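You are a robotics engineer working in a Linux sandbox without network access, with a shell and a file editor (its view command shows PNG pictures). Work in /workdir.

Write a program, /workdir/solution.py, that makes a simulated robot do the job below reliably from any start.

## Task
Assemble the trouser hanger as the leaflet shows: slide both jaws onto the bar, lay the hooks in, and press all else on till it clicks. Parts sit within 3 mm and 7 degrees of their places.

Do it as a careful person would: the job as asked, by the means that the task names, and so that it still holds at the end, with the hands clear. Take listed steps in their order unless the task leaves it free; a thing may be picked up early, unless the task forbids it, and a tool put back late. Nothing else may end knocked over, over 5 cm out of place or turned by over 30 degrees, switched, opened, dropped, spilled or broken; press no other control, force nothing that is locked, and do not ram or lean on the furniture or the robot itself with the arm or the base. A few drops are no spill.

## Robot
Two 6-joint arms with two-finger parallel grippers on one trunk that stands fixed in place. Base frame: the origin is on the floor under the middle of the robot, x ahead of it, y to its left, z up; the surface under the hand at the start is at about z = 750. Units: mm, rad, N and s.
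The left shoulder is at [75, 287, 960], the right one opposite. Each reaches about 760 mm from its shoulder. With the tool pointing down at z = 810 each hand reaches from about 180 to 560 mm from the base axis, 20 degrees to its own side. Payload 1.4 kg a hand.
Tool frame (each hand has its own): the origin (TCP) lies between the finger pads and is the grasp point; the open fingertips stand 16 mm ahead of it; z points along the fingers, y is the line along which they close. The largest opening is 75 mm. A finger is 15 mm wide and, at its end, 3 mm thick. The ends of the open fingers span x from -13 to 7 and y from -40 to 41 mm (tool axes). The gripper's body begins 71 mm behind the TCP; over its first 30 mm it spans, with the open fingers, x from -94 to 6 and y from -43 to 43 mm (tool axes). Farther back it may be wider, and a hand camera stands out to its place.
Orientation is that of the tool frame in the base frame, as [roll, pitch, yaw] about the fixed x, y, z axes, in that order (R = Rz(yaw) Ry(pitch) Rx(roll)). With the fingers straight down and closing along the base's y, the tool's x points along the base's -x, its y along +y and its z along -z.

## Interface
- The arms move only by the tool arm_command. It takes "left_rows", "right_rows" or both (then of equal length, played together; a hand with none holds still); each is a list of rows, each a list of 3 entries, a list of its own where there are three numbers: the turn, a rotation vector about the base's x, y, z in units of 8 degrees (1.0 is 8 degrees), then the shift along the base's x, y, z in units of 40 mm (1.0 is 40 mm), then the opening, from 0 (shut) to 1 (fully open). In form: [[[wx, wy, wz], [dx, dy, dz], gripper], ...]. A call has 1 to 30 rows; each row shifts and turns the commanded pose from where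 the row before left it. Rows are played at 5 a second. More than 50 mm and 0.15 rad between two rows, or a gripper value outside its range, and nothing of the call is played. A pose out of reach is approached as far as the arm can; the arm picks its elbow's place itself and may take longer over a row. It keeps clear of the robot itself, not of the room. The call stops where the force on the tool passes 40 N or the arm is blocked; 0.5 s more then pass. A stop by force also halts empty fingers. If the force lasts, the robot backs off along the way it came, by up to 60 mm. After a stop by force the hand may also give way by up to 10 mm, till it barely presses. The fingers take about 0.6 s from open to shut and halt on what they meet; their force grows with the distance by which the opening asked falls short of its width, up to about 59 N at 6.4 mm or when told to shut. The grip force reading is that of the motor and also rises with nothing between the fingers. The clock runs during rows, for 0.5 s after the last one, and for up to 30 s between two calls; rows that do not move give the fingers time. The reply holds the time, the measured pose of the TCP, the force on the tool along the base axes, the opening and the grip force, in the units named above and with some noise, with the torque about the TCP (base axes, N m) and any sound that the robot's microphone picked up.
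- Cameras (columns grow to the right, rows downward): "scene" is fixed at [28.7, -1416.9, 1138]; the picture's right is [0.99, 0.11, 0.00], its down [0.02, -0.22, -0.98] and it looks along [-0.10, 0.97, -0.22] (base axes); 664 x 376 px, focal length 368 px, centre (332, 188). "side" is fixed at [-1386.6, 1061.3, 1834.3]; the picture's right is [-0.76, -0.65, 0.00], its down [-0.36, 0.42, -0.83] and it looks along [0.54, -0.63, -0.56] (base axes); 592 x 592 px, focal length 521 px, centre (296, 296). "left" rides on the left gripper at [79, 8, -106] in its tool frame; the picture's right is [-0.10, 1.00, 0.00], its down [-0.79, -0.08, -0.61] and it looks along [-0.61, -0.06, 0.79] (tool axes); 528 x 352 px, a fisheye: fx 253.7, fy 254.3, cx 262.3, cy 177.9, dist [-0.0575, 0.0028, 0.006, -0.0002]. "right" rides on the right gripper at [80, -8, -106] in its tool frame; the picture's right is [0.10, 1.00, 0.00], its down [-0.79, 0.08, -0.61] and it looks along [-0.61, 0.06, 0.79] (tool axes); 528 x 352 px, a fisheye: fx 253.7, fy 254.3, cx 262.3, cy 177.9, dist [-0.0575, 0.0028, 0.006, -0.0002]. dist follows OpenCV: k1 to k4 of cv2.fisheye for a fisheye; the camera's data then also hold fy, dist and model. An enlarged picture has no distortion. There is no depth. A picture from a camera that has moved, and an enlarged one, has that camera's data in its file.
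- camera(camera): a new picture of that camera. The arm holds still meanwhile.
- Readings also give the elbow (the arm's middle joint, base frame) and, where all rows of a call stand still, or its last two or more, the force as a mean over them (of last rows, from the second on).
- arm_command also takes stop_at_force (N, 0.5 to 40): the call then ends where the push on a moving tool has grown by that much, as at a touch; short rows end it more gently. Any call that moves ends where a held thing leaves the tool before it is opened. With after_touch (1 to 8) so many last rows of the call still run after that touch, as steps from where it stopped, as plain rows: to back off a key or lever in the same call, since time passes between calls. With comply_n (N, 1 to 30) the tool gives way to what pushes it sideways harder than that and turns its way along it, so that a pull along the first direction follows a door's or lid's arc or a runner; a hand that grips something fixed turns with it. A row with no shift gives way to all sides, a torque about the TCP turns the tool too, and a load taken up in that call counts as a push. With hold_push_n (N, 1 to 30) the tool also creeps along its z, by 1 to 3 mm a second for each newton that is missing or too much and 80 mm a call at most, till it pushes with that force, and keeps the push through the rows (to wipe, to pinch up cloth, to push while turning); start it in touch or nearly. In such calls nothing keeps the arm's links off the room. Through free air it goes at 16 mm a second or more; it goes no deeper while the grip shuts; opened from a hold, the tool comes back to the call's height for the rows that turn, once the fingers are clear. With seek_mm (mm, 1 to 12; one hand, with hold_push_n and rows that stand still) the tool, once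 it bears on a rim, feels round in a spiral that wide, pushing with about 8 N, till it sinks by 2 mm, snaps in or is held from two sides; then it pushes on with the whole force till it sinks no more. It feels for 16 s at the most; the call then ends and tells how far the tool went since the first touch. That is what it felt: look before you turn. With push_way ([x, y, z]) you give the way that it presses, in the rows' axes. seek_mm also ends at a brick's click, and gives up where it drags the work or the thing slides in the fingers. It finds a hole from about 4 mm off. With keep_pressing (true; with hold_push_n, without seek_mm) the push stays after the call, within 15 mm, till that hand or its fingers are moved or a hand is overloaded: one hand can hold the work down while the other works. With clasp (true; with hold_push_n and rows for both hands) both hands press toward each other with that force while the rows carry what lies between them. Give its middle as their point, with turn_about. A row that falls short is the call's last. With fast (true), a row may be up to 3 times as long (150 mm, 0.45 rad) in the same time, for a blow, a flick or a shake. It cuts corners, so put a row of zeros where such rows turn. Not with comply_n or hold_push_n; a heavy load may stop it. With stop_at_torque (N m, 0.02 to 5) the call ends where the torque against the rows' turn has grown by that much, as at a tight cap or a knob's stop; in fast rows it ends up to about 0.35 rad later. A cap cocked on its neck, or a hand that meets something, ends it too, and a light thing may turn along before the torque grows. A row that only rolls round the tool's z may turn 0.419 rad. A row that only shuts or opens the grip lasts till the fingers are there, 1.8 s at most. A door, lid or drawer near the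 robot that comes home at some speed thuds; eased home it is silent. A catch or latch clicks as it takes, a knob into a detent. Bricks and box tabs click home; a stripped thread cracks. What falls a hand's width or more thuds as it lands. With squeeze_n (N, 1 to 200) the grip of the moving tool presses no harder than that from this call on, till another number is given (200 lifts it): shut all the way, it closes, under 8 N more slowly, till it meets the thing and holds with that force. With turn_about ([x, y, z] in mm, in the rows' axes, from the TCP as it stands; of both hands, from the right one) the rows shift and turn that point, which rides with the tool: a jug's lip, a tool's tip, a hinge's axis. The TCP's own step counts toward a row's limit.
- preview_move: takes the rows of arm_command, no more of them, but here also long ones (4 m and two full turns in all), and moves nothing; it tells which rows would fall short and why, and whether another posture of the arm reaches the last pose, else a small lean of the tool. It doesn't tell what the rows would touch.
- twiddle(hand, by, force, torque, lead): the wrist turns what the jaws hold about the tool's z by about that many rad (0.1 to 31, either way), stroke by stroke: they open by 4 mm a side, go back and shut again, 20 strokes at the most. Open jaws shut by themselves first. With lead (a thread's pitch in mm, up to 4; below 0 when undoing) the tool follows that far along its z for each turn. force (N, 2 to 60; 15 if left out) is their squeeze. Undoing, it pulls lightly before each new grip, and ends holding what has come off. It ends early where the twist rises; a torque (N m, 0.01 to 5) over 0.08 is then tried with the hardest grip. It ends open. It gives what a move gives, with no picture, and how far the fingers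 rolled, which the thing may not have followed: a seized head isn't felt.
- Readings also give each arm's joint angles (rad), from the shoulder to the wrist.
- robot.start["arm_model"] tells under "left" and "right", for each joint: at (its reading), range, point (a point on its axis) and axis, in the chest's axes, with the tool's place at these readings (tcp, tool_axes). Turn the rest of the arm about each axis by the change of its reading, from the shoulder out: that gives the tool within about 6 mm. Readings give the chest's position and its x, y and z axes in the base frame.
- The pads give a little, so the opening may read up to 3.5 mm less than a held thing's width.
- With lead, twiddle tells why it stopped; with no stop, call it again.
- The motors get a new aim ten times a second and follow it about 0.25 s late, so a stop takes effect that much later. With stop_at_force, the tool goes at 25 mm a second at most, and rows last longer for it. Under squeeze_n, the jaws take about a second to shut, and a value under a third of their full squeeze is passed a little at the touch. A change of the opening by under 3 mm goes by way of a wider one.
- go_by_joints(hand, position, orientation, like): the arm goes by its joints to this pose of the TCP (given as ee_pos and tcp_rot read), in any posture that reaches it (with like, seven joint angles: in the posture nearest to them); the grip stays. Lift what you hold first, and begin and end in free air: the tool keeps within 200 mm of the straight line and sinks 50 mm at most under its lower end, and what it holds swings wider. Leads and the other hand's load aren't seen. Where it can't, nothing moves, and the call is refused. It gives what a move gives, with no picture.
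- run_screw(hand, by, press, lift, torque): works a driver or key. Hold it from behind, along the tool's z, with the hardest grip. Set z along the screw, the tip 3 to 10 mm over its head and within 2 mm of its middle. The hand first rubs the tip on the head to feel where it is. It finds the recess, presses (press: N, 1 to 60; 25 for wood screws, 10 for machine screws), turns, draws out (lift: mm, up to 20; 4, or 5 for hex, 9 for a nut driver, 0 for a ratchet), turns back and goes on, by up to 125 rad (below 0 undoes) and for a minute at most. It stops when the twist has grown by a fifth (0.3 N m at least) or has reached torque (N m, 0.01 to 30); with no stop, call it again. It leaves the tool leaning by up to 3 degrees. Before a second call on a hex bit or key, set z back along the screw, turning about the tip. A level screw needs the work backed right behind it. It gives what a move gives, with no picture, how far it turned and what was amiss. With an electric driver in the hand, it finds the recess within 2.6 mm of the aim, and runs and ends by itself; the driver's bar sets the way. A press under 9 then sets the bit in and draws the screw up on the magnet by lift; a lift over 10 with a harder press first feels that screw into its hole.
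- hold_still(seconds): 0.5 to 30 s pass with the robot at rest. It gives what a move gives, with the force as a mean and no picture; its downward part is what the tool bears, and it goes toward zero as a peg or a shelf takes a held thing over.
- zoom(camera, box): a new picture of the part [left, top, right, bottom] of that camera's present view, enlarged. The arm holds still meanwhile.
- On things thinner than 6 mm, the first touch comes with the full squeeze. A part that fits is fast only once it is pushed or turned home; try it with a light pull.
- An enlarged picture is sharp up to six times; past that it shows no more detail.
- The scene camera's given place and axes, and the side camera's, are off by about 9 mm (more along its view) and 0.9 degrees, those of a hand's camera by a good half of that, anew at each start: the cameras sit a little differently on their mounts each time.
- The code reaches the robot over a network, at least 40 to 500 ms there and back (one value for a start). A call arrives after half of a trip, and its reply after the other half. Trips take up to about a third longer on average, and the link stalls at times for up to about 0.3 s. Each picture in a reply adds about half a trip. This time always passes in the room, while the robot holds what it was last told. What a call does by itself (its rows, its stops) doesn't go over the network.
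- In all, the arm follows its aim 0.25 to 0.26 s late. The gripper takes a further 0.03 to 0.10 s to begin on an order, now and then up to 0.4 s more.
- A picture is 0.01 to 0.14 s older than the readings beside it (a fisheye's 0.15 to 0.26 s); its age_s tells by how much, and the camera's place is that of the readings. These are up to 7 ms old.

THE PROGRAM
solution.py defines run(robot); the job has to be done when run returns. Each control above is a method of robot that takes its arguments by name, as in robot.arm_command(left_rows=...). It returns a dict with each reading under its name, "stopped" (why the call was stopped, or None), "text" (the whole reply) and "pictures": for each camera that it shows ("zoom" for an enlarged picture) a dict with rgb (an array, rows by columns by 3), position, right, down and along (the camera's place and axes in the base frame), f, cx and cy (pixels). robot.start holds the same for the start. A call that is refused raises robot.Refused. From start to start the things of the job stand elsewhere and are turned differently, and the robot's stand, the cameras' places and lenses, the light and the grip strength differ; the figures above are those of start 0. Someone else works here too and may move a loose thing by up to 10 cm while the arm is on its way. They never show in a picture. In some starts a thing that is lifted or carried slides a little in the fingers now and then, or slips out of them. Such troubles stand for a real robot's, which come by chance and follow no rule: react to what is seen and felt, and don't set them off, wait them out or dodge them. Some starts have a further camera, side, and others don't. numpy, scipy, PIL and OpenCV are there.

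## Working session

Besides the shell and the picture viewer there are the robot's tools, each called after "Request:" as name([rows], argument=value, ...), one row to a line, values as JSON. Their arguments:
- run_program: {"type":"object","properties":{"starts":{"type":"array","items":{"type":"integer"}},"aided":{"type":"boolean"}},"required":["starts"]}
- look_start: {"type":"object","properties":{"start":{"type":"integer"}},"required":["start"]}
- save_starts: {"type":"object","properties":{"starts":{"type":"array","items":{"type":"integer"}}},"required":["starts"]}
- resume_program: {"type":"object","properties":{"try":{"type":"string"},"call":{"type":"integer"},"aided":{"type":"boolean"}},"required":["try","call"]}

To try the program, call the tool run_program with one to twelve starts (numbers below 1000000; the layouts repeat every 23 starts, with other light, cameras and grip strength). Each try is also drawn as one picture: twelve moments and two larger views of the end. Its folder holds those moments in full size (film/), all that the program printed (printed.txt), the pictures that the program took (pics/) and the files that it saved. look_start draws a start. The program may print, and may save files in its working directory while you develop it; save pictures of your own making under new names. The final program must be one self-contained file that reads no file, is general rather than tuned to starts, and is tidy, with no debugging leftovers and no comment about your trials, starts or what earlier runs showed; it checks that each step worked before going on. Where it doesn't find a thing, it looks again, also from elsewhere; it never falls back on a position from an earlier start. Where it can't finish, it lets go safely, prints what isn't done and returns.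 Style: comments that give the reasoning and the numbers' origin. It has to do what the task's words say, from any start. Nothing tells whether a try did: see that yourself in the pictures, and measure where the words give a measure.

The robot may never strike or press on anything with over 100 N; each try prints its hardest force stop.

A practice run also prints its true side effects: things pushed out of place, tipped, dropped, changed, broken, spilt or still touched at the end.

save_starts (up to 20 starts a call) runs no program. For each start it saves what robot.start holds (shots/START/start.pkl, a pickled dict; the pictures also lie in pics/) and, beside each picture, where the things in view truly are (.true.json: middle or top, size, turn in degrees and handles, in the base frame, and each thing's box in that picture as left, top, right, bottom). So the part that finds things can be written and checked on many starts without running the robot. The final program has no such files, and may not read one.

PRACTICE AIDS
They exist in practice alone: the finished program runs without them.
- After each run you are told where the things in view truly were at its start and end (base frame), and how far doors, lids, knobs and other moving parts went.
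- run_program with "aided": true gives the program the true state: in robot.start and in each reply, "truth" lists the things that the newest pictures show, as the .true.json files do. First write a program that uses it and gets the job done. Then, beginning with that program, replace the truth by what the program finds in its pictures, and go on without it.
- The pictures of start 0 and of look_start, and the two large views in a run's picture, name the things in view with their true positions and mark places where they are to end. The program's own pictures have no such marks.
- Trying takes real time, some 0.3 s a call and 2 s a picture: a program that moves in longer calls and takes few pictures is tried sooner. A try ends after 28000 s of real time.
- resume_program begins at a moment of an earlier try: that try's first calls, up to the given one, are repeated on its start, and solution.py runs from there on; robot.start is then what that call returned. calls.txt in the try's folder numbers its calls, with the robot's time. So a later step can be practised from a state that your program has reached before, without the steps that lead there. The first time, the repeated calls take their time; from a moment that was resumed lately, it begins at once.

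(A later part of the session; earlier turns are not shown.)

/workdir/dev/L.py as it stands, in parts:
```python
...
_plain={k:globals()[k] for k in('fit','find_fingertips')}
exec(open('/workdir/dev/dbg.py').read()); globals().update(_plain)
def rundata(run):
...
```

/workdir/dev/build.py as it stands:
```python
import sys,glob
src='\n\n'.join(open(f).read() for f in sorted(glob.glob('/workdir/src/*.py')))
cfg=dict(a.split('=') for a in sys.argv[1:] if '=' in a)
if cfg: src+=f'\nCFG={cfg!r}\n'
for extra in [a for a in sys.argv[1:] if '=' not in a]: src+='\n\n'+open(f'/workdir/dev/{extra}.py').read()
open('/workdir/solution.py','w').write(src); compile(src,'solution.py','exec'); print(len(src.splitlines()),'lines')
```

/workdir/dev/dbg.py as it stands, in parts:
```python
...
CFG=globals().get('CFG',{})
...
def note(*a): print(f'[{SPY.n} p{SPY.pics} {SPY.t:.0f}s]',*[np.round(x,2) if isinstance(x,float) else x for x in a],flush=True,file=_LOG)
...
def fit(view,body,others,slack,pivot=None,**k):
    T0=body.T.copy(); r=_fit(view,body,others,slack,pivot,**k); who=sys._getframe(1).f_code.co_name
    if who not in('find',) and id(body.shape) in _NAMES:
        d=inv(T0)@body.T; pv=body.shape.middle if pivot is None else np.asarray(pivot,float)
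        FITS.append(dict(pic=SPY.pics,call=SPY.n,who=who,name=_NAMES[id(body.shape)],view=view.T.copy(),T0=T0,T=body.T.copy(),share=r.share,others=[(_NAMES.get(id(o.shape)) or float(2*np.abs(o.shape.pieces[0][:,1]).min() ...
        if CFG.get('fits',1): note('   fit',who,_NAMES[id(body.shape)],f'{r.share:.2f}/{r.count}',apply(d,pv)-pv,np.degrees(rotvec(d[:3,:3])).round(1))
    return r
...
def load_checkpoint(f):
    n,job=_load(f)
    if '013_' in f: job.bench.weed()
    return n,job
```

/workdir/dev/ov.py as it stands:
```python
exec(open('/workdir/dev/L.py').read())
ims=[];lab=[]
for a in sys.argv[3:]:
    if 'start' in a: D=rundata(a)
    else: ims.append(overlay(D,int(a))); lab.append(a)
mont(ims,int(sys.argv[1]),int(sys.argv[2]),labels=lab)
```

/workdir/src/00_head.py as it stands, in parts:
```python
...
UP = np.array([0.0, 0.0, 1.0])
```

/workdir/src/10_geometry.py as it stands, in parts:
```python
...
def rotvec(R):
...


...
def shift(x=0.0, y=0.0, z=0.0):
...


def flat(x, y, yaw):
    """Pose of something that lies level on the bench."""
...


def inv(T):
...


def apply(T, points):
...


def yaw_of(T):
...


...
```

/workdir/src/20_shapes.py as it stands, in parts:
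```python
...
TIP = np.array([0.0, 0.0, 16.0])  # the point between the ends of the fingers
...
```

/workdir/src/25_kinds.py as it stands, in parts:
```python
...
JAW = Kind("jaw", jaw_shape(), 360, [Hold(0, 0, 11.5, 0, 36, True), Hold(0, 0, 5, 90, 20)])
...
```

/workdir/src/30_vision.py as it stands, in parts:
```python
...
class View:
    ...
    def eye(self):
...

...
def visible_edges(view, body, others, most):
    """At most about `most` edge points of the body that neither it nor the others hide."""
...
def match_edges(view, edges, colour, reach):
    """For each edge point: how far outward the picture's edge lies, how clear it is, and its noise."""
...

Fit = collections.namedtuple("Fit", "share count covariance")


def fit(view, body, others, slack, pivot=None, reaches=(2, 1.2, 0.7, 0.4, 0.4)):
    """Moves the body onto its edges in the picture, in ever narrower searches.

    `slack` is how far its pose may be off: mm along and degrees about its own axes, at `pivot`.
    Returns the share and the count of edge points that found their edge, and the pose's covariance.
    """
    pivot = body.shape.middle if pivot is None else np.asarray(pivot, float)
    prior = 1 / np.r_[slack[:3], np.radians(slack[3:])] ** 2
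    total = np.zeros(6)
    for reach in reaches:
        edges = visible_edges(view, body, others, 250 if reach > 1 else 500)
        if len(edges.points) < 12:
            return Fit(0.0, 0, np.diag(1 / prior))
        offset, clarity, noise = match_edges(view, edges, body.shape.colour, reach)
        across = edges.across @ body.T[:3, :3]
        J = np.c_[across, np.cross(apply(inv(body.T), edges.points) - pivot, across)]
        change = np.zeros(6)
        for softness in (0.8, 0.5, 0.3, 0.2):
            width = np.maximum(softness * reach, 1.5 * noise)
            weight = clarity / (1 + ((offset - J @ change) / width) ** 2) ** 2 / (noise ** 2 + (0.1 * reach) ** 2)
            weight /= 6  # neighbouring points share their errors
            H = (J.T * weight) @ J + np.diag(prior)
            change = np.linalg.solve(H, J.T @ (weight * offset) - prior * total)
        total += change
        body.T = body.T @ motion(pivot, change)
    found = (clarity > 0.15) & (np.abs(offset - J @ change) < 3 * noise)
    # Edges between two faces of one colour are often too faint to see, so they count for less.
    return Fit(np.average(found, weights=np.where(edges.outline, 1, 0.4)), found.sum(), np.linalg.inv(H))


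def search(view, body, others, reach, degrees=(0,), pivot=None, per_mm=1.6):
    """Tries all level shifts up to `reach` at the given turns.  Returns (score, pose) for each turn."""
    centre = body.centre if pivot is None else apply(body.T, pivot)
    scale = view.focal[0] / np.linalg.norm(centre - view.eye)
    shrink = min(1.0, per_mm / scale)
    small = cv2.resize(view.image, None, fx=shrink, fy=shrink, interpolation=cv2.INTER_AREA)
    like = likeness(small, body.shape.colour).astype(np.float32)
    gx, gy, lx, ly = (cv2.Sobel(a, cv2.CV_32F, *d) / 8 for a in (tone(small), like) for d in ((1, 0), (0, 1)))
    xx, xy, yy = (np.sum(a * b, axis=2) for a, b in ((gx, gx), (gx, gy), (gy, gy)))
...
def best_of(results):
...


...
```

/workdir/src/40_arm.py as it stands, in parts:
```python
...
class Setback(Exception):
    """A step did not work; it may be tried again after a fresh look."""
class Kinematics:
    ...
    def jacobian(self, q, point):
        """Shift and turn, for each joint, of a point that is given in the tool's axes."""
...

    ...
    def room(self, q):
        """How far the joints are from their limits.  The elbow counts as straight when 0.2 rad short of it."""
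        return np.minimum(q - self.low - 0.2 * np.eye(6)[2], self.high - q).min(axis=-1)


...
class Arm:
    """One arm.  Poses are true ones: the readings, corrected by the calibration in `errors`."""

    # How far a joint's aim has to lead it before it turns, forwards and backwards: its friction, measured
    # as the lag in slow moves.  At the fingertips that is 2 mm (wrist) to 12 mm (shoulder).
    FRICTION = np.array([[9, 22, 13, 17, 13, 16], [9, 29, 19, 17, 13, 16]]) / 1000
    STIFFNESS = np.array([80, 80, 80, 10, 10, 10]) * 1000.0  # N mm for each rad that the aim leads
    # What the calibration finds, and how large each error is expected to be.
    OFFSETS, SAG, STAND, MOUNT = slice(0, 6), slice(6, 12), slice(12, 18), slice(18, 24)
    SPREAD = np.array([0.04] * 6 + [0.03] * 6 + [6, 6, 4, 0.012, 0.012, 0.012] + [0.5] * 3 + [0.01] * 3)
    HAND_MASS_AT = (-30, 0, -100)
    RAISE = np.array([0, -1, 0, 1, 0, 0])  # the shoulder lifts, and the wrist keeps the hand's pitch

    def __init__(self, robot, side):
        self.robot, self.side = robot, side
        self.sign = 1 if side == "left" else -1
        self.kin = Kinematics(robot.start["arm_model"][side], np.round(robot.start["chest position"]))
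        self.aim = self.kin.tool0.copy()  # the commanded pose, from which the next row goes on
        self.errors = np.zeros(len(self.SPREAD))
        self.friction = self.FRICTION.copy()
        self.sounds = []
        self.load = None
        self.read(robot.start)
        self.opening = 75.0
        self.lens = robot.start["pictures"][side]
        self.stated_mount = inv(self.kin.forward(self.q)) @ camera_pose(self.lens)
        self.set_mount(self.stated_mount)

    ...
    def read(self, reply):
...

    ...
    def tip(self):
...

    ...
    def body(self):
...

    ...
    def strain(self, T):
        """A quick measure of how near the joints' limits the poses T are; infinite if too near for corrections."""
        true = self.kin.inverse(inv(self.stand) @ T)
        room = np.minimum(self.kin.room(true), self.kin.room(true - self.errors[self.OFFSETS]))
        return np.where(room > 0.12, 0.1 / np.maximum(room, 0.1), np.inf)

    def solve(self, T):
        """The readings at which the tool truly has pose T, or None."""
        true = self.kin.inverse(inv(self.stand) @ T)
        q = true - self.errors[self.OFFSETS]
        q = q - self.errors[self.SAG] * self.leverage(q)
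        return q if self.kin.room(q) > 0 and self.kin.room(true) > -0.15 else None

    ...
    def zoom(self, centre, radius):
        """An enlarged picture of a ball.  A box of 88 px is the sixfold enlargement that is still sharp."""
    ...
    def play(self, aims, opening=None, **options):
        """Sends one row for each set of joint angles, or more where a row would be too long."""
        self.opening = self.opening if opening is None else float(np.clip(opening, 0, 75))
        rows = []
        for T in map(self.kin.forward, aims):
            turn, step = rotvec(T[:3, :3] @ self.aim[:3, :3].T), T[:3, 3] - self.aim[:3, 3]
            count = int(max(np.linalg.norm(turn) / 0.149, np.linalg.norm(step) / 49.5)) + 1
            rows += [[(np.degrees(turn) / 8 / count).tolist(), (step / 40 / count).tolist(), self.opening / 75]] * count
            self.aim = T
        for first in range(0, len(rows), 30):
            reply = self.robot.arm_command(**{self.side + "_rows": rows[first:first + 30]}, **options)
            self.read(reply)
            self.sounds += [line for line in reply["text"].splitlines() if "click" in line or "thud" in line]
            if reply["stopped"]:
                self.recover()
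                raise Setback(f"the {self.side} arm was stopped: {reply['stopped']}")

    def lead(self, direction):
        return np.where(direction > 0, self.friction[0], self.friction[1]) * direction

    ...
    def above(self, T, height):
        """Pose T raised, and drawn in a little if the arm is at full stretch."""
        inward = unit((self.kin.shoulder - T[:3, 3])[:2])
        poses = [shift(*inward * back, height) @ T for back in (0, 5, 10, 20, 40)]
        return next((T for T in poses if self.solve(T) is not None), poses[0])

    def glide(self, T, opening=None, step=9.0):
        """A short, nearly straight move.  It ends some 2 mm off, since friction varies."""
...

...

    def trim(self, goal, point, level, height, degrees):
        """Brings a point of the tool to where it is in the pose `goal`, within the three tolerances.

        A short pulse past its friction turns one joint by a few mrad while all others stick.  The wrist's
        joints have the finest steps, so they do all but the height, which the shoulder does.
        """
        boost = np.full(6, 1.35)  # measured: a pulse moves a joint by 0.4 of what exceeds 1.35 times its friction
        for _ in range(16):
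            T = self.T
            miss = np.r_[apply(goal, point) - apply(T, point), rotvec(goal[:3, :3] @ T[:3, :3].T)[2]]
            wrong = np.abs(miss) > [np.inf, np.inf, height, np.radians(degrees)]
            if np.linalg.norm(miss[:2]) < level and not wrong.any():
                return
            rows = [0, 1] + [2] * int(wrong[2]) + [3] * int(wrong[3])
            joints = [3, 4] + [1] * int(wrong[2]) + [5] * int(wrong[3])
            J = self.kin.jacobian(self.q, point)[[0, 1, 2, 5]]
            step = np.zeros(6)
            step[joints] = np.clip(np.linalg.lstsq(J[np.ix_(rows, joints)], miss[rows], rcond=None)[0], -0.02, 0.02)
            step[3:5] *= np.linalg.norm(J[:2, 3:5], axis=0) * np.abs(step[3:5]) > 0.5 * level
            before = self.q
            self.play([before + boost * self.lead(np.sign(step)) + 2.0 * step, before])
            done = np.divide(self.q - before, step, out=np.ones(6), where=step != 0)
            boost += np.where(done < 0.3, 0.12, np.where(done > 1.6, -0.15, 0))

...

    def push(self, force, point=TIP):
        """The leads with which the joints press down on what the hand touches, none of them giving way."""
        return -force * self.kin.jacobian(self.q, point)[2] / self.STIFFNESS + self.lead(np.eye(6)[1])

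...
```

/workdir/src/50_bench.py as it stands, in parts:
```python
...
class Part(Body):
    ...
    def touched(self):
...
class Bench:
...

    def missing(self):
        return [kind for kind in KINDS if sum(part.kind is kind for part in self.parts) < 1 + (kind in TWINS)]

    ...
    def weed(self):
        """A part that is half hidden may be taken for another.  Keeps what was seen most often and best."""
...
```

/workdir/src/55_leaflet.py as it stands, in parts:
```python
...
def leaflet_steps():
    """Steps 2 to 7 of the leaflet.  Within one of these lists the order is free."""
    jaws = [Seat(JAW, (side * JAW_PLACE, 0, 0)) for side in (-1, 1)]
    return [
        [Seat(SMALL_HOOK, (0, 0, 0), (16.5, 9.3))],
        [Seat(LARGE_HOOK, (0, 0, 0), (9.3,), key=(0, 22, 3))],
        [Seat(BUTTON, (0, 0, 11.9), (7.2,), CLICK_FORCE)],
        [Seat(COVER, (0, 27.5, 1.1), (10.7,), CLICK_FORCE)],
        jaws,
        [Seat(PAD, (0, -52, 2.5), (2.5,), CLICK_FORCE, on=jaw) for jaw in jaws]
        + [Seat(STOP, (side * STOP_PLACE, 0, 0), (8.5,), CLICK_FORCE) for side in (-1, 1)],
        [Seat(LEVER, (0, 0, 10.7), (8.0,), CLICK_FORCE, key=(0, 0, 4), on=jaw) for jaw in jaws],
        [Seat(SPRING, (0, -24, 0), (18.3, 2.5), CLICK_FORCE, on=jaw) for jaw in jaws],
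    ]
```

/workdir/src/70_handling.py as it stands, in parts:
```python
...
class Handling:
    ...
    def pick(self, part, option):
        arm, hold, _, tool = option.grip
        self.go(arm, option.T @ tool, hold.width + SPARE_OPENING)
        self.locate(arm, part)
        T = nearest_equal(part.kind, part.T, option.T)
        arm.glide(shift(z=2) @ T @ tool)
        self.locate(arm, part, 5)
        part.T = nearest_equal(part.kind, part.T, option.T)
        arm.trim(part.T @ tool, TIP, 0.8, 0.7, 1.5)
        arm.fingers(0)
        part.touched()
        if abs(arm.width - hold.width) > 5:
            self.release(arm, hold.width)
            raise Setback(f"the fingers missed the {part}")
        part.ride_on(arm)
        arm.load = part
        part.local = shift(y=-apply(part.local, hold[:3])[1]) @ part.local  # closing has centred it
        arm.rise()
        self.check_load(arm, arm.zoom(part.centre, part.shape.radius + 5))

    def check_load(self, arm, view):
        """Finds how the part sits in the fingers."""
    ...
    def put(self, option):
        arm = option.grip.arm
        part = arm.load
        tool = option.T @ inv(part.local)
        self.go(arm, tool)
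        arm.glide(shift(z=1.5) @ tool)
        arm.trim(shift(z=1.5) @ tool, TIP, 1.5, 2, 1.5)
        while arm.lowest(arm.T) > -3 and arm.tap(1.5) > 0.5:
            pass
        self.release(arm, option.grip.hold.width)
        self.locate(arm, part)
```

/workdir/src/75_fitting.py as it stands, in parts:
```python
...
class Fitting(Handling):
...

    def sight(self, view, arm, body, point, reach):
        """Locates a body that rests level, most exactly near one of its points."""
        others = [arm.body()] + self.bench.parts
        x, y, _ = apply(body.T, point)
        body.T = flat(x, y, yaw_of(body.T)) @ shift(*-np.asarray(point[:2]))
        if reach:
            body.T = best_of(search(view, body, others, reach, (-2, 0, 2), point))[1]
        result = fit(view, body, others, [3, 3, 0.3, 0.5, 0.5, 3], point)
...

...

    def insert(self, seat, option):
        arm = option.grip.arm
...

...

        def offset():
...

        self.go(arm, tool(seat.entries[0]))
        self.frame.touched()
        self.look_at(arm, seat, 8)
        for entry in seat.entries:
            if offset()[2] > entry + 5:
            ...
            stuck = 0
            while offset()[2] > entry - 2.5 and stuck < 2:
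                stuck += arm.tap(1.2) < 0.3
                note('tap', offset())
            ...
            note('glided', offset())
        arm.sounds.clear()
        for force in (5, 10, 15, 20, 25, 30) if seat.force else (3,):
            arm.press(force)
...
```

```bash
cd /workdir && python3 - <<'E'
p='src/40_arm.py'; s=open(p).read()
s=s.replace('''The elbow counts as straight when 0.2 rad short of it."""
        return np.minimum(q - self.low - 0.2 * np.eye(6)[2], self.high - q).min(axis=-1)''','''The elbow's is taken to be 0.2 rad short of straight."""
        return np.minimum(np.minimum(q - self.low, self.high - q).min(axis=-1), q[..., 2] - self.zero[2] - 0.2)''')
s=s.replace("0.1 / np.maximum(room, 0.1)","0.2 / np.maximum(room, 0.1)")
s=s.replace("return q if self.kin.room(q) > 0 and self.kin.room(true) > -0.15 else None","return q if min(self.kin.room(q), self.kin.room(true) + 0.1) > 0 else None")
s=s.replace("return next((T for T in poses if self.solve(T) is not None), poses[0])","return next((T for T in poses if self.strain(T) < np.inf), poses[0])")
i=s.index('    def trim(self'); j=s.index('    def push(self')
s=s[:i]+'''    def pulse(self, step, extra=0.0):
        """Turns some joints by a few mrad with a short pulse past their friction, while all others stick.
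        Measured: a joint turns by 0.45 of what the pulse has beyond its breakaway."""
        before = self.q
        size = (np.where(step > 0, *self.breakaway) + extra + np.abs(step) / 0.45) * np.sign(step)
        self.play([before + size, before])
        return self.q - before

    def trim(self, goal, point, level, height, degrees, pulses=14):
        """Brings a point of the tool to where it is in the pose `goal`, within the three tolerances.
        The wrist's joints have the finest steps, so they do all but the height, which the shoulder does."""
        for _ in range(pulses):
            T = self.T
            miss = np.r_[apply(goal, point) - apply(T, point), rotvec(goal[:3, :3] @ T[:3, :3].T)[2]]
            aside = np.linalg.norm(miss[:2])
            lift = miss[2] > height or (miss[2] < -height and aside < level + 2)  # only down when over the spot
            roll = abs(miss[3]) > np.radians(degrees)
            if aside < level and not lift and not roll:
                return True
            rows, joints = [0, 1] + [2] * int(lift) + [3] * int(roll), [3, 4] + [1] * int(lift) + [5] * int(roll)
            J = self.kin.jacobian(self.q, point)[[0, 1, 2, 5]]
            step = np.zeros(6)
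            miss = np.clip(miss, [-5, -5, -4, -0.05], [5, 5, 4, 0.05])
            step[joints] = np.clip(np.linalg.lstsq(J[np.ix_(rows, joints)], miss[rows], rcond=None)[0], -0.04, 0.04)
            step[3:5] *= np.linalg.norm(J[:2, 3:5], axis=0) * np.abs(step[3:5]) > 0.5 * level
            done = self.pulse(step) * np.sign(step)
            # Friction changes from place to place, so each pulse corrects the estimate of the breakaway.
            short = np.abs(step) - done + np.where(done < 0.0008, 0.001, 0)
            self.breakaway = np.clip(self.breakaway + 1.3 * short * [step > 0, step < 0],
                                     0.6 * self.BREAKAWAY, 1.5 * self.BREAKAWAY)
        self.breakaway = self.BREAKAWAY  # something is in the way, so the estimates are void
        return False

    def tap(self, depth):
        """Lowers the hand by about `depth` with the shoulder alone.  False if it bears on something, in that
        even a pulse worth 4 N more does not move it."""
        start, step = self.tip[2], -depth / self.kin.jacobian(self.q, TIP)[2, 1] * np.eye(6)[1]
        for extra in (0, 0.007, 0.018):
            self.pulse(step, extra)
            if start - self.tip[2] > 0.45:
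                return True
        return False

'''+s[j:]
s=s.replace('''    STIFFNESS =''','''    BREAKAWAY = np.array([[13, 34, 18, 24, 20, 22], [13, 42, 26, 24, 20, 22]]) / 1000  # the same for one short pulse
    STIFFNESS =''')
s=s.replace("        self.friction = self.FRICTION.copy()\n","        self.breakaway = self.BREAKAWAY\n").replace("np.where(direction > 0, self.friction[0], self.friction[1])","np.where(direction > 0, *self.FRICTION)")
open(p,'w').write(s)

p='src/70_handling.py'; s=open(p).read()
s=s.replace("arm.glide(shift(z=2) @ T @ tool)","arm.glide(shift(z=min(part.shape.high[2], 14) + 4 - hold.z) @ T @ tool)")
s=s.replace("arm.tap(1.5) > 0.5","arm.tap(1.5)")
open(p,'w').write(s)
p='src/75_fitting.py'; s=open(p).read()
s=s.replace('''            while offset()[2] > entry - 2.5 and stuck < 2:
                stuck += arm.tap(1.2) < 0.3''','''            while offset()[2] > entry - 2 and stuck < 2:
                stuck = 0 if arm.tap(1.5) else 2''')
open(p,'w').write(s)
p='dev/dbg.py'; s=open(p).read()
s=s.replace("    if '013_' in f: job.bench.weed()\n","    if '013_' in f: job.bench.weed()\n    for a in job.arms: a.__dict__.setdefault('breakaway',Arm.BREAKAWAY)\n")
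s=s.replace("if CFG.get('fits',1): note(","if r.share<0.85 or np.linalg.norm(apply(d,pv)-pv)>1.5 or np.linalg.norm(rotvec(d[:3,:3]))>0.035: note(")
open(p,'w').write(s)
E
python3 dev/build.py dbg resume=013_start2
```

```text
1813 lines
```

Request:
resume_program(try="013_start2", call=138, aided=true)

```text
start 2: the program ran to its end; ended at 895 s after 590 calls; force stops 0; side effects: hanger lever0 is still touched; picture: runs/015_start2/film.png
truly, at the start (base frame, mm): white hanger frame middle [407.0, -60.0, 759.0], turned -90.0 degrees; large grey hook middle [559.0, 40.0, 755.0], turned 69.0 degrees; small grey hook middle [275.0, -199.0, 756.0], turned -6.0 degrees; blue hanger jaw middle [436.0, 174.0, 761.0], turned 47.0 degrees; blue hanger jaw middle [433.0, -432.0, 761.0], turned 116.0 degrees; white neck cover middle [292.0, 101.0, 757.0], turned 62.0 degrees; red size button middle [495.0, -180.0, 755.0], turned -161.0 degrees; black grip pad middle [288.0, 251.0, 754.0], turned 130.0 degrees; white hanger lever middle [343.0, 345.0, 754.0], turned 105.0 degrees; wide steel spring middle [563.0, 205.0, 760.0], turned -123.0 degrees; grey end stop middle [342.0, -71.0, 757.0], turned -106.0 degrees; black grip pad middle [341.0, -23.0, 754.0], turned 96.0 degrees; white hanger lever middle [549.0, -89.0, 754.0], turned -178.0 degrees; wide steel spring middle [477.0, -342.0, 760.0], turned -27.0 degrees; grey end stop middle [233.0, 77.0, 757.0], turned 131.0 degrees; blue packet middle [325.0, 465.0, 758.0], turned -6.0 degrees
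truly, at the end (base frame, mm): white hanger frame middle [407.0, -61.0, 759.0], turned -89.0 degrees; large grey hook middle [459.0, -60.0, 755.0], turned -90.0 degrees; small grey hook middle [366.0, -61.0, 756.0], turned -90.0 degrees; blue hanger jaw middle [377.0, 58.0, 761.0], turned -90.0 degrees; blue hanger jaw middle [380.0, -179.0, 761.0], turned -89.0 degrees; white neck cover middle [422.0, -60.0, 759.0], turned 90.0 degrees; red size button middle [395.0, -61.0, 767.0], turned 59.0 degrees; black grip pad middle [341.0, 57.0, 757.0], turned 90.0 degrees; white hanger lever middle [375.0, 58.0, 771.0], turned -90.0 degrees; wide steel spring middle [563.0, 205.0, 760.0], turned -123.0 degrees; grey end stop middle [396.0, -216.0, 757.0], turned -89.0 degrees; black grip pad middle [344.0, -179.0, 757.0], turned 91.0 degrees; white hanger lever middle [549.0, -89.0, 754.0], turned -178.0 degrees; wide steel spring middle [477.0, -342.0, 760.0], turned -27.0 degrees; grey end stop middle [393.0, 94.0, 757.0], turned 91.0 degrees; teal dryer arm middle [325.0, -559.0, 758.0], turned 2.0 degrees
resume /workdir/runs/013_start2/ck_94.7.pkl 98.1
); return _advance(self,seat)
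                                                                                  ~~~~~~~~^^^^^^^^^^^
  File "solution.py", line 1713, in advance
    (self.slide_on if seat.kind is JAW else self.insert)(seat, way[1])
    ~~~~~~~~~~~~~~~~~~~~~~~~~~~~~~~~~~~~~~~~~~~~~~~~~~~~^^^^^^^^^^^^^^
  File "solution.py", line 1760, in g
    def g(self,*a,**k): note('>>',name,*map(_show,a)); return f(self,*a,**k)
                                                              ~^^^^^^^^^^^^^
  File "solution.py", line 1571, in insert
    self.look_at(arm, seat)
    ~~~~~~~~~~~~^^^^^^^^^^^
  File "solution.py", line 1537, in look_at
    self.sight(view, arm, base, point, reach)
    ~~~~~~~~~~^^^^^^^^^^^^^^^^^^^^^^^^^^^^^^^
  File "solution.py", line 1531, in sight
    raise Setback(f"the {body} is no longer where it was")
<run_path>.Setback: the jaw is no longer where it was

real 1286 cpu 18
```

```bash
cd /workdir && grep -v "CHECKPOINT\|==== \|aligned?\|set_aside\|>> put" runs/015_start2/log.txt | sed 's/hold([^)]*) //; s/ [0-9]*s\]/]/' | cut -c1-150
```

```text
[138 p0] >> pick end stop <right lean 0 cost 0.3 at [351. -75.] -107>
[150 p3]    fit check_load end stop 0.97/108 [ 0.25 -0.12  0.12] [-0.9 -2.1 -0. ]
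[160 p4] >> pick pad <right lean 0 cost 0.3 at [351. -27.] -85>
[180 p8] >> pick small hook <right lean 0 cost 0.3 at [ 285. -173.] -7>
[192 p11] >> insert small hook <right lean 0 cost 0.3 at [405. -62.] -91>
[212 p15] aligned [-0.4   1.24 18.51]
[213 p15] tap [-0.09  0.71 17.02]
[214 p15] tap [ 0.33  0.16 15.41]
[215 p15] tap [ 0.96  0.03 14.31]
[224 p18] aligned [-0.26  0.35 11.22]
[225 p18] tap [ 0.29 -0.59  9.56]
[226 p18] tap [ 0.79 -0.61  8.67]
[227 p18] tap [ 0.81 -1.14  7.36]
[228 p18] tap [ 1.12 -1.78  6.21]
[229 p19] entered [ 0.46 -0.49  6.52]
[231 p20] glided [-0.17 -0.3   1.2 ]
[232 p20] pressed 3 [-0.24 -0.83  0.49] []
[233 p21] after [-0.05 -0.6   0.53]
[236 p22] released [-0.11 -0.7   0.84] [0.11 0.22 0.49]
[236 p22] >> pick large hook <left lean 0 cost 2.0 at [630.   9.] 68>
[252 p25]    fit check_load large hook 0.98/441 [-0.28  1.79 -0.09] [-0.6 -0.4  3.3]
[262 p26] >> pick large hook <right lean 10 cost 0.6 at [242. -57.] -30>
[275 p29] >> insert large hook <right lean 10 cost 0.7 at [403. -64.] -91>
[292 p33] aligned [-0.3   0.51 10.28]
[293 p33] tap [-0.57  0.1   9.83]
[294 p33] tap [-0.56 -0.52  8.36]
[296 p33] tap [ 0.38 -1.79  5.19]
[297 p34] entered [ 0.42 -0.6   5.18]
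[299 p35] glided [0.09 0.14 0.69]
[300 p35] pressed 3 [0.39 0.32 0.6 ] []
[301 p36] after [-0.24  0.12  0.52]
[304 p37] released [-0.23  0.16  0.26] [-0.13 -0.02 -0.06]
[304 p37] >> pick button <right lean 0 cost 0.4 at [ 503. -186.] 7>
[315 p40]    fit check_load button 1.00/49 [0.   1.84 0.02] [-0.6  0.6  0. ]
[315 p40] >> insert button <right lean 0 cost 0.3 at [403. -65.] -136>
[329 p44] aligned [0.14 0.83 8.62]
[330 p44] tap [0.86 0.17 6.92]
[331 p44] tap [ 1.01 -0.55  5.91]
[332 p44] tap [ 0.93 -0.47  4.91]
[333 p45] entered [ 0.84 -0.4   5.06]
[335 p46] glided [-0.13  0.36  1.25]
[336 p46] REPLY {'heard': 'snap'} None
[336 p46] pressed 5 [ 0.65  0.18 -0.74] []
[337 p46] pressed 10 [ 0.25 -0.23 -0.94] []
[338 p46] pressed 15 [-0.05 -0.23 -0.75] []
[339 p46] pressed 20 [-0.04  0.03 -0.76] []
[340 p46] pressed 25 [-0.06 -0.1  -0.77] []
[341 p46] pressed 30 [ 0.13 -0.13 -0.77] []
[342 p47] after [ 0.37  0.4  -0.63]
[345 p48] released [ 0.4   0.37 -0.77] [-0.63 -0.58  0.21]
[345 p48] >> pick neck cover <right lean 0 cost 0.4 at [305.  98.] -119>
[347 p49]    fit locate neck cover 0.98/207 [-0.21 -0.94 -1.7 ] [ 0.   0.  -0.1]
[349 p50]    fit locate neck cover 0.99/211 [-0.03 -1.12 -1.78] [-0.1 -0.1 -0. ]
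[357 p51] >> insert neck cover <right lean 0 cost 0.4 at [430. -66.] -91>
[384 p55] aligned [ 0.06  1.08 12.65]
[385 p55] tap [ 0.18  0.86 12.04]
[387 p55] tap [ 0.95 -1.05  8.62]
[388 p56] entered [ 0.34 -0.85  8.5 ]
[390 p57] glided [-0.38  0.43  2.54]
[391 p57] REPLY {'heard': 'snap'} None
[391 p57] pressed 5 [-0.44  0.23  1.24] []
[392 p57] pressed 10 [-0.65 -0.    0.73] []
[393 p57] pressed 15 [-0.75  0.17  0.51] []
[394 p57] pressed 20 [-0.72  0.25  0.5 ] []
[395 p57] pressed 25 [-1.02  0.28  0.47] []
[396 p57] pressed 30 [-1.11  0.34  0.65] []
[397 p58] after [-0.03  0.81  0.38]
[400 p59]    fit insert neck cover 0.92/118 [0.14 0.55 0.38] [ 2.4 -0.3 -0.3]
[400 p59] released [0.12 1.22 0.95] [ 3.55 -0.51 -0.35]
[400 p59] >> pick jaw <left lean 0 cost 0.3 at [437. 180.] 47>
[421 p63] >> pick jaw <left lean 0 cost 0.3 at [424. 207.] 180>
[433 p66] >> slide_on jaw on the left <left lean 0 cost 0.3 at [407. 123.] -91>
[442 p69] jaw 172 [-173.59    0.38   -0.11] -2.76 frame [402.59 -65.06 749.75] []
[444 p70] jaw 150 [-151.45    0.21    0.  ] -2.56 frame [402.51 -65.38 750.01] []
[446 p71] jaw 128 [-128.86    0.08   -0.17] -1.64 frame [401.96 -65.36 749.64] []
[448 p72] jaw 120 [-120.98    0.15   -0.12] -1.9 frame [401.99 -65.3  749.42] []
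[450 p73] jaw 118 [-117.52    0.1    -0.06] -1.92 frame [402.24 -65.3  749.57] []
[452 p73] >> pick jaw <right lean 0 cost 0.3 at [ 423. -444.] 115>
[470 p77] >> pick jaw <right lean 0 cost 0.4 at [ 399. -334.] 0>
[484 p80] >> slide_on jaw on the right <right lean 0 cost 0.3 at [ 399. -252.] -91>
[496 p83]    fit sight jaw 0.95/332 [-0.39 -0.   -0.08] [0.2 0.1 2. ]
[496 p83] jaw 172 [173.07   0.74   0.  ] 3.98 frame [402.28 -62.98 750.29] []
[498 p84] jaw 150 [150.15   0.21   0.04] 2.47 frame [402.76 -63.15 750.29] []
[500 p85] jaw 128 [128.48  -0.02  -0.  ] 1.66 frame [402.73 -62.78 750.24] []
[502 p86] jaw 120 [119.12   0.03   0.05] 1.93 frame [402.7  -63.24 750.02] []
[504 p87] jaw 118 [118.5    0.07   0.01] 1.95 frame [402.49 -62.81 750.06] []
[506 p87] >> pick pad <left lean 0 cost 0.3 at [301. 248.] -50>
[517 p90] >> insert pad on the left <left lean 0 cost 0.3 at [352.  56.] -91>
[527 p94] aligned [0.83 0.53 4.47]
[528 p94] tap [0.71 0.19 3.64]
[530 p94] tap [ 0.07 -0.81  1.96]
[533 p94] REPLY {'heard': 'snap'} None
[533 p94] tap [-0.16 -0.41  1.16]
[536 p94] tap [-0.06 -0.51  1.16]
[537 p95] entered [ 0.48 -0.43  1.17]
[538 p95] pressed 5 [ 0.47 -0.23  1.07] []
[539 p95] pressed 10 [ 0.78 -0.42  0.96] []
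[540 p95] pressed 15 [ 0.78 -0.29  0.99] []
[541 p95] pressed 20 [0.56 0.01 0.79] []
[542 p95] pressed 25 [ 0.66 -0.1   0.68] []
[543 p95] pressed 30 [ 0.73 -0.37  0.73] []
[544 p96] after [ 0.48 -0.21  0.8 ]
[547 p97] released [ 0.09 -0.19  0.91] [ 0.58 -0.33  0.01]
[547 p97] >> pick pad <right lean 0 cost 0.3 at [302. -52.] 30>
[560 p100] >> insert pad on the right <right lean 0 cost 0.2 at [ 349. -180.] -91>
[568 p103]    fit sight jaw 0.96/153 [-0.64  1.5  -0.07] [ 0.1  0.1 -1.5]
[572 p104] aligned [0.04 0.07 4.08]
[573 p104] tap [ 0.78 -1.04  2.62]
[575 p104] REPLY {'heard': 'snap'} None
[575 p104] tap [ 0.06 -1.56  1.62]
[578 p104] tap [ 0.46 -1.22  1.53]
[579 p105] entered [-0.03 -0.71  1.5 ]
[580 p105] pressed 5 [-0.12 -0.61  1.5 ] []
[581 p105] pressed 10 [-0.53 -0.7   1.4 ] []
[582 p105] pressed 15 [-0.72 -0.7   1.39] []
[583 p105] pressed 20 [-0.85 -0.71  1.29] []
[584 p105] pressed 25 [-0.95 -0.71  1.29] []
[585 p105] pressed 30 [-0.95 -0.63  1.29] []
[586 p106] after [ 0.01 -0.6   1.32]
[589 p107]    fit insert pad 0.74/65 [-0.04  0.15  0.01] [ 0.1 -0.2 -0. ]
[589 p107] released [ 0.07 -0.58  1.52] [ 0.19 -0.56 -0.59]
[589 p107] >> pick end stop <left lean 0 cost 0.2 at [245.  75.] 130>
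[592 p108]    fit locate end stop 0.97/161 [-1.28  0.29 -2.01] [-0.4 -0.4  0.9]
[605 p110]    fit check_load end stop 0.88/99 [ 0.14 -0.33 -0.11] [ 0.1 -3.6 -0.8]
[605 p110] >> insert end stop on the left <left lean 0 cost 0.3 at [405.  92.] 89>
[617 p113]    fit check_load end stop 0.95/105 [ 0.04 -0.1  -0.01] [-0.3 -2.6 -0.2]
[618 p114] aligned [0.51 0.92 9.6 ]
[619 p114] tap [-0.07 -0.29  7.39]
[621 p114] tap [-0.9  -1.8   4.16]
[622 p115] entered [-1.36 -0.64  4.1 ]
[624 p116] glided [ 0.24 -0.21  0.59]
[625 p116] pressed 5 [ 0.1  -0.66 -1.06] []
[626 p116] REPLY {'heard': 'snap'} None
[626 p116] pressed 10 [-0.17 -0.33 -1.23] []
[627 p116] pressed 15 [-0.27 -0.13 -1.33] []
[628 p116] pressed 20 [-0.37 -0.23 -1.24] []
[629 p116] pressed 25 [-0.17 -0.23 -1.24] []
[630 p116] pressed 30 [-0.17 -0.13 -1.24] []
[631 p117] after [ 0.75 -0.2  -1.15]
[634 p118] released [ 0.42 -0.1  -0.82] [-0.49 -0.69  0.55]
[634 p118] >> pick end stop <right lean 0 cost 0.2 at [ 322. -125.] 150>
[644 p121]    fit check_load end stop 0.91/82 [-1.45  0.02  0.05] [-0.  -2.4 -0.3]
[644 p121] >> insert end stop on the right <right lean 0 cost 0.3 at [ 405. -219.] -90>
[664 p125] aligned [-0.67  0.78 10.02]
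[665 p125] tap [-0.55 -0.01  8.38]
[666 p125] tap [-0.02 -0.85  6.76]
[667 p125] tap [ 0.47 -1.62  5.55]
[668 p126] entered [-0.12 -0.4   5.54]
[670 p127] glided [-0.58 -0.25 -0.28]
[671 p127] pressed 5 [-0.59 -0.59 -0.69] []
[672 p127] pressed 10 [-0.44 -0.39 -0.8 ] []
[673 p127] pressed 15 [-0.2  -0.29 -0.81] []
[674 p127] pressed 20 [ 0.03  0.07 -1.23] []
[675 p127] pressed 25 [-0.74  0.11 -1.36] []
[676 p127] REPLY {'heard': 'snap'} None
[676 p127] pressed 30 [-0.51  0.17 -1.88] []
[677 p128] after [-1.19 -0.22 -1.78]
[680 p129] released [-0.57 -0.18 -1.06] [-0.77  0.17  0.53]
[680 p129] >> pick lever <left lean 0 cost 0.2 at [342. 337.] 105>
[702 p133] >> pick lever <left lean 0 cost 0.4 at [351. 284.] 180>
[713 p136] >> insert lever on the left <left lean 0 cost 0.3 at [404.  53.] -90>
[715 p137]    fit sight jaw 0.92/47 [-1.86 -1.   -0.01] [-0.   0.1  3.1]
[717 p138]    fit sight jaw 0.82/19 [-0.04  0.02 -0.  ] [ 0.  -0.   0.3]
[725 p140] aligned [0.59 0.8  8.93]
[726 p140] tap [0.41 0.08 7.86]
[727 p140] tap [ 0.15 -0.69  5.96]
[728 p141]    fit sight jaw 0.00/0 [ 0.19  0.   -0.  ] [ 0.  -0.   0.2]
```

```bash
cd /workdir && python3 dev/ov.py 4 350 015_start2 59 110 128 129 136 137 140 141
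```

```text
(no output)
```

View /workdir/pics/v.png

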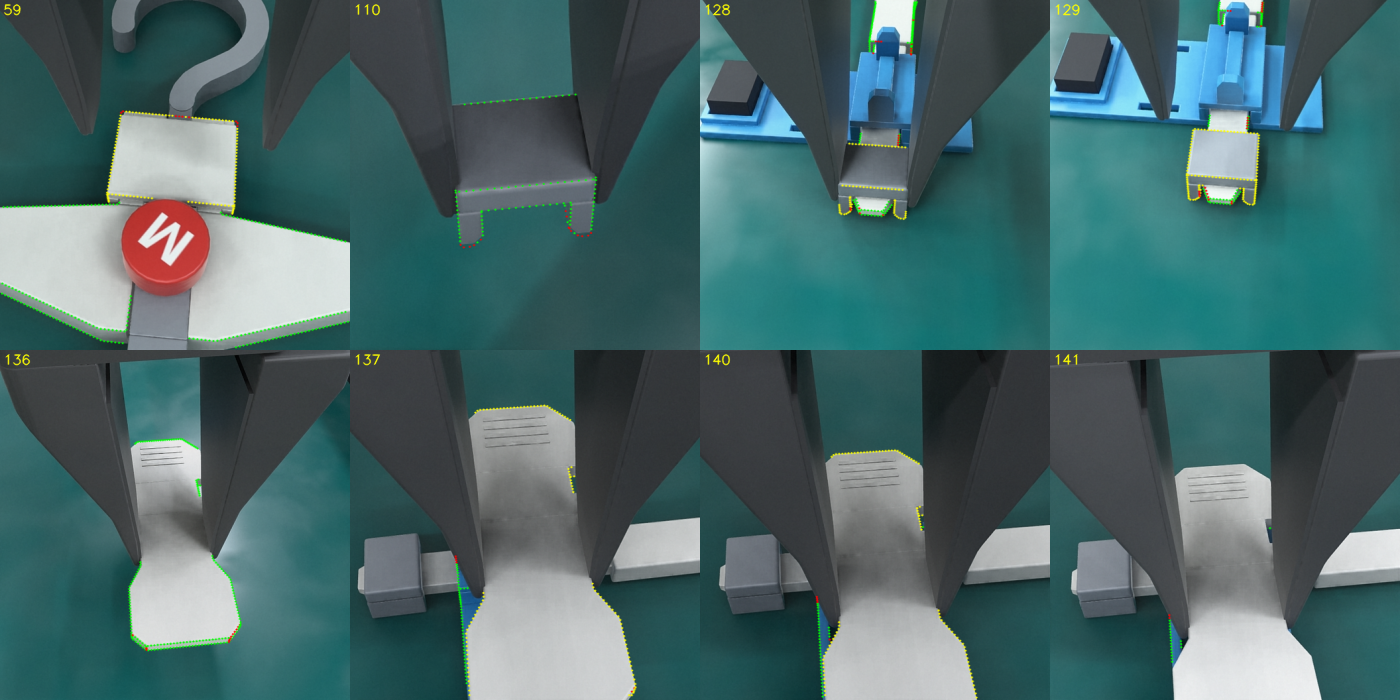

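```bash
cd /workdir && python3 - <<'E'
p='src/30_vision.py'; s=open(p).read()
s=s.replace('''def fit(view, body, others, slack, pivot=None, reaches=(2, 1.2, 0.7, 0.4, 0.4)):
    """Moves the body onto its edges in the picture, in ever narrower searches.
''','''def fit(view, body, others, slack, pivot=None, reaches=(2, 1.2, 0.7, 0.4, 0.4), riders=()):
    """Moves the body, with the `riders` that it carries, onto its edges in the picture, in ever narrower searches.
''')
s=s.replace('''        edges = visible_edges(view, body, others, 250 if reach > 1 else 500)
        if len(edges.points) < 12:
            return Fit(0.0, 0, np.diag(1 / prior))
        offset, clarity, noise = match_edges(view, edges, body.shape.colour, reach)
        across = edges.across @ body.T[:3, :3]
        J = np.c_[across, np.cross(apply(inv(body.T), edges.points) - pivot, across)]
''','''        matches = []
        for member in (body, *riders):
            edges = visible_edges(view, member, others, 250 if reach > 1 else 500)
            if len(edges.points) >= 12:
                matches.append((*edges, *match_edges(view, edges, member.shape.colour, reach)))
        if not matches:
            return Fit(0.0, 0)
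        points, across, _, outline, offset, clarity, noise = map(np.concatenate, zip(*matches))
        across = across @ body.T[:3, :3]
        J = np.c_[across, np.cross(apply(inv(body.T), points) - pivot, across)]
''')
s=s.replace("np.where(edges.outline, 1, 0.4)), found.sum(), np.linalg.inv(H))","np.where(outline, 1, 0.4)), len(found))").replace('"share count covariance"','"share count"')
s=s.replace("Returns the share and the count of edge points that found their edge, and the pose's covariance.","Returns the share of the edge points in sight that found their edge, and how many were in sight.")
s=s.replace("def search(view, body, others, reach, degrees=(0,), pivot=None, per_mm=1.6):","def search(view, body, others, reach, degrees=(0,), pivot=None, per_mm=1.6):")
open(p,'w').write(s)

p='src/40_arm.py'; s=open(p).read()
s=s.replace('''            self.sounds += [line for line in reply["text"].splitlines() if "click" in line or "thud" in line]
''','''            self.clicks += "snap" in reply.get("heard", "")
''').replace("self.sounds = []","self.clicks = 0")
open(p,'w').write(s)
p='src/55_leaflet.py'; s=open(p).read()
s=s.replace("(0, 27.5, 1.1), (10.7,)","(0, 28, 2.2), (9.6,)").replace("(0, -52, 2.5), (2.5,)","(0, -52, 3.15), (1.9,)")
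open(p,'w').write(s)

p='src/75_fitting.py'; s=open(p).read()
i=s.index('    def sight('); j=s.index('    def insert(')
s=s[:i]+'''    def sight_hanger(self, view, arm, point, reach=0):
        """Locates the hanger, most exactly near a point of it: first as a whole, then the jaws, which have play."""
        frame, others = self.frame, [arm.body()] + self.bench.parts
        x, y, _ = apply(frame.T, point)
        frame.T = flat(x, y, yaw_of(frame.T)) @ shift(*-np.asarray(point[:2]))
        if reach:
            frame.T = best_of(search(view, frame, others, reach, (-2, 0, 2), point))[1]
        if fit(view, frame, others, [3, 3, 0.3, 0.5, 0.5, 3], point, riders=self.bench.riders(frame)).share < 0.45:
            raise Setback("the frame is no longer where it was")
        for jaw in [part for part in self.bench.riders(frame) if part.kind is JAW]:
            fit(view, jaw, others, [1, 0.2, 0.1, 0.3, 0.1, 1], (0, 0, 6), riders=self.bench.riders(jaw))

    def look_at(self, arm, seat, reach=0):
        point = apply(seat.in_frame, seat.key)
        view = arm.zoom(apply(self.frame.T, point) + 10 * UP, 42 if seat.on is None else 60)
        self.sight_hanger(view, arm, point, reach)
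        if arm.load:
            self.check_load(arm, view)
        return view

'''+s[j:]
s=s.replace("arm.sounds.clear()\n        ","").replace("arm.sounds","arm.clicks").replace("        self.frame.touched()\n","        self.frame.touched()\n        arm.clicks = 0\n")
open(p,'w').write(s)
p='src/50_bench.py'; s=open(p).read()
s=s.replace('''    def missing(self):''','''    def riders(self, base):
        return [rider for part in self.parts if part.carrier is base for rider in (part, *self.riders(part))]

    def missing(self):''')
open(p,'w').write(s)
p='dev/dbg.py'; s=open(p).read()
s=s.replace("a.__dict__.setdefault('breakaway',Arm.BREAKAWAY)","a.__dict__.setdefault('breakaway',Arm.BREAKAWAY); a.clicks=0")
s=s.replace("    if '013_' in f: job.bench.weed()\n","    if '013_' in f: job.bench.weed()\n    if '015_' in f:\n        for p in job.bench.parts:\n            if p.seat and p.kind is not JAW: p.local=p.seat.local\n")
open(p,'w').write(s)
E
python3 dev/build.py dbg resume=015_start2; tail -2 runs/015_start2/calls.txt; head -2 runs/015_start2/calls.txt; grep CHECK runs/015_start2/log.txt | tail -1
```

```text
1823 lines
727 894.9 s arm_command
728 895.0 s zoom
1 4.6 s arm_command
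2 6.7 s arm_command
[702 p133 862s] CHECKPOINT call 702 cpu 17
```

Request:
resume_program(try="015_start2", call=702, aided=true)

```text
start 2: the program ran to its end; ended at 965 s after 77 calls; force stops 1, the hardest at 40 N; side effects: hanger lever1 is still touched; hanger stop1 does not stay where it was left; picture: runs/016_start2/film.png
truly, at the start (base frame, mm): white hanger frame middle [407.0, -60.0, 759.0], turned -90.0 degrees; large grey hook middle [559.0, 40.0, 755.0], turned 69.0 degrees; small grey hook middle [275.0, -199.0, 756.0], turned -6.0 degrees; blue hanger jaw middle [436.0, 174.0, 761.0], turned 47.0 degrees; blue hanger jaw middle [433.0, -432.0, 761.0], turned 116.0 degrees; white neck cover middle [292.0, 101.0, 757.0], turned 62.0 degrees; red size button middle [495.0, -180.0, 755.0], turned -161.0 degrees; black grip pad middle [288.0, 251.0, 754.0], turned 130.0 degrees; white hanger lever middle [343.0, 345.0, 754.0], turned 105.0 degrees; wide steel spring middle [563.0, 205.0, 760.0], turned -123.0 degrees; grey end stop middle [342.0, -71.0, 757.0], turned -106.0 degrees; black grip pad middle [341.0, -23.0, 754.0], turned 96.0 degrees; white hanger lever middle [549.0, -89.0, 754.0], turned -178.0 degrees; wide steel spring middle [477.0, -342.0, 760.0], turned -27.0 degrees; grey end stop middle [233.0, 77.0, 757.0], turned 131.0 degrees; blue packet middle [325.0, 465.0, 758.0], turned -6.0 degrees
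truly, at the end (base frame, mm): white hanger frame middle [407.0, -63.0, 794.0], turned -89.0 degrees; large grey hook middle [460.0, -63.0, 788.0], turned -88.0 degrees; small grey hook middle [367.0, -64.0, 791.0], turned -90.0 degrees; blue hanger jaw middle [377.0, 55.0, 786.0], turned -89.0 degrees; blue hanger jaw middle [379.0, -183.0, 806.0], turned -89.0 degrees; white neck cover middle [422.0, -63.0, 793.0], turned 90.0 degrees; red size button middle [395.0, -63.0, 802.0], turned 59.0 degrees; black grip pad middle [342.0, 54.0, 778.0], turned 91.0 degrees; white hanger lever middle [377.0, 56.0, 790.0], turned -89.0 degrees; wide steel spring middle [563.0, 205.0, 760.0], turned -123.0 degrees; grey end stop middle [396.0, -218.0, 804.0], turned -89.0 degrees; black grip pad middle [343.0, -184.0, 802.0], turned 91.0 degrees; white hanger lever middle [380.0, -183.0, 809.0], turned -89.0 degrees; wide steel spring middle [477.0, -342.0, 760.0], turned -27.0 degrees; grey end stop middle [393.0, 91.0, 781.0], turned 91.0 degrees; blue packet middle [325.0, 465.0, 758.0], turned -6.0 degrees
resume /workdir/runs/015_start2/ck_861.6.pkl 861.7
~~~~~~~~~~~~~~~~~~~^^^^^^^^^^^^^^
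  File "solution.py", line 1767, in g
    def g(self,*a,**k): note('>>',name,*map(_show,a)); return f(self,*a,**k)
                                                              ~^^^^^^^^^^^^^
  File "solution.py", line 1586, in insert
    arm.press(force)
    ~~~~~~~~~^^^^^^^
  File "solution.py", line 934, in press
    self.play([self.q + self.push(share * force, point) for share in (0.15, 0.4, 0.7, 1, 1, 1, 0.5)] + [self.q])
    ~~~~~~~~~^^^^^^^^^^^^^^^^^^^^^^^^^^^^^^^^^^^^^^^^^^^^^^^^^^^^^^^^^^^^^^^^^^^^^^^^^^^^^^^^^^^^^^^^^^^^^^^^^^^
  File "solution.py", line 827, in play
    raise Setback(f"the {self.side} arm was stopped: {reply['stopped']}")
<run_path>.Setback: the right arm was stopped: stopped in row 7 (right hand): the force on the tool passed its limit at 40 N (the readings are from after the stop); the commanded pose is now the measured one

real 173 cpu 4
```

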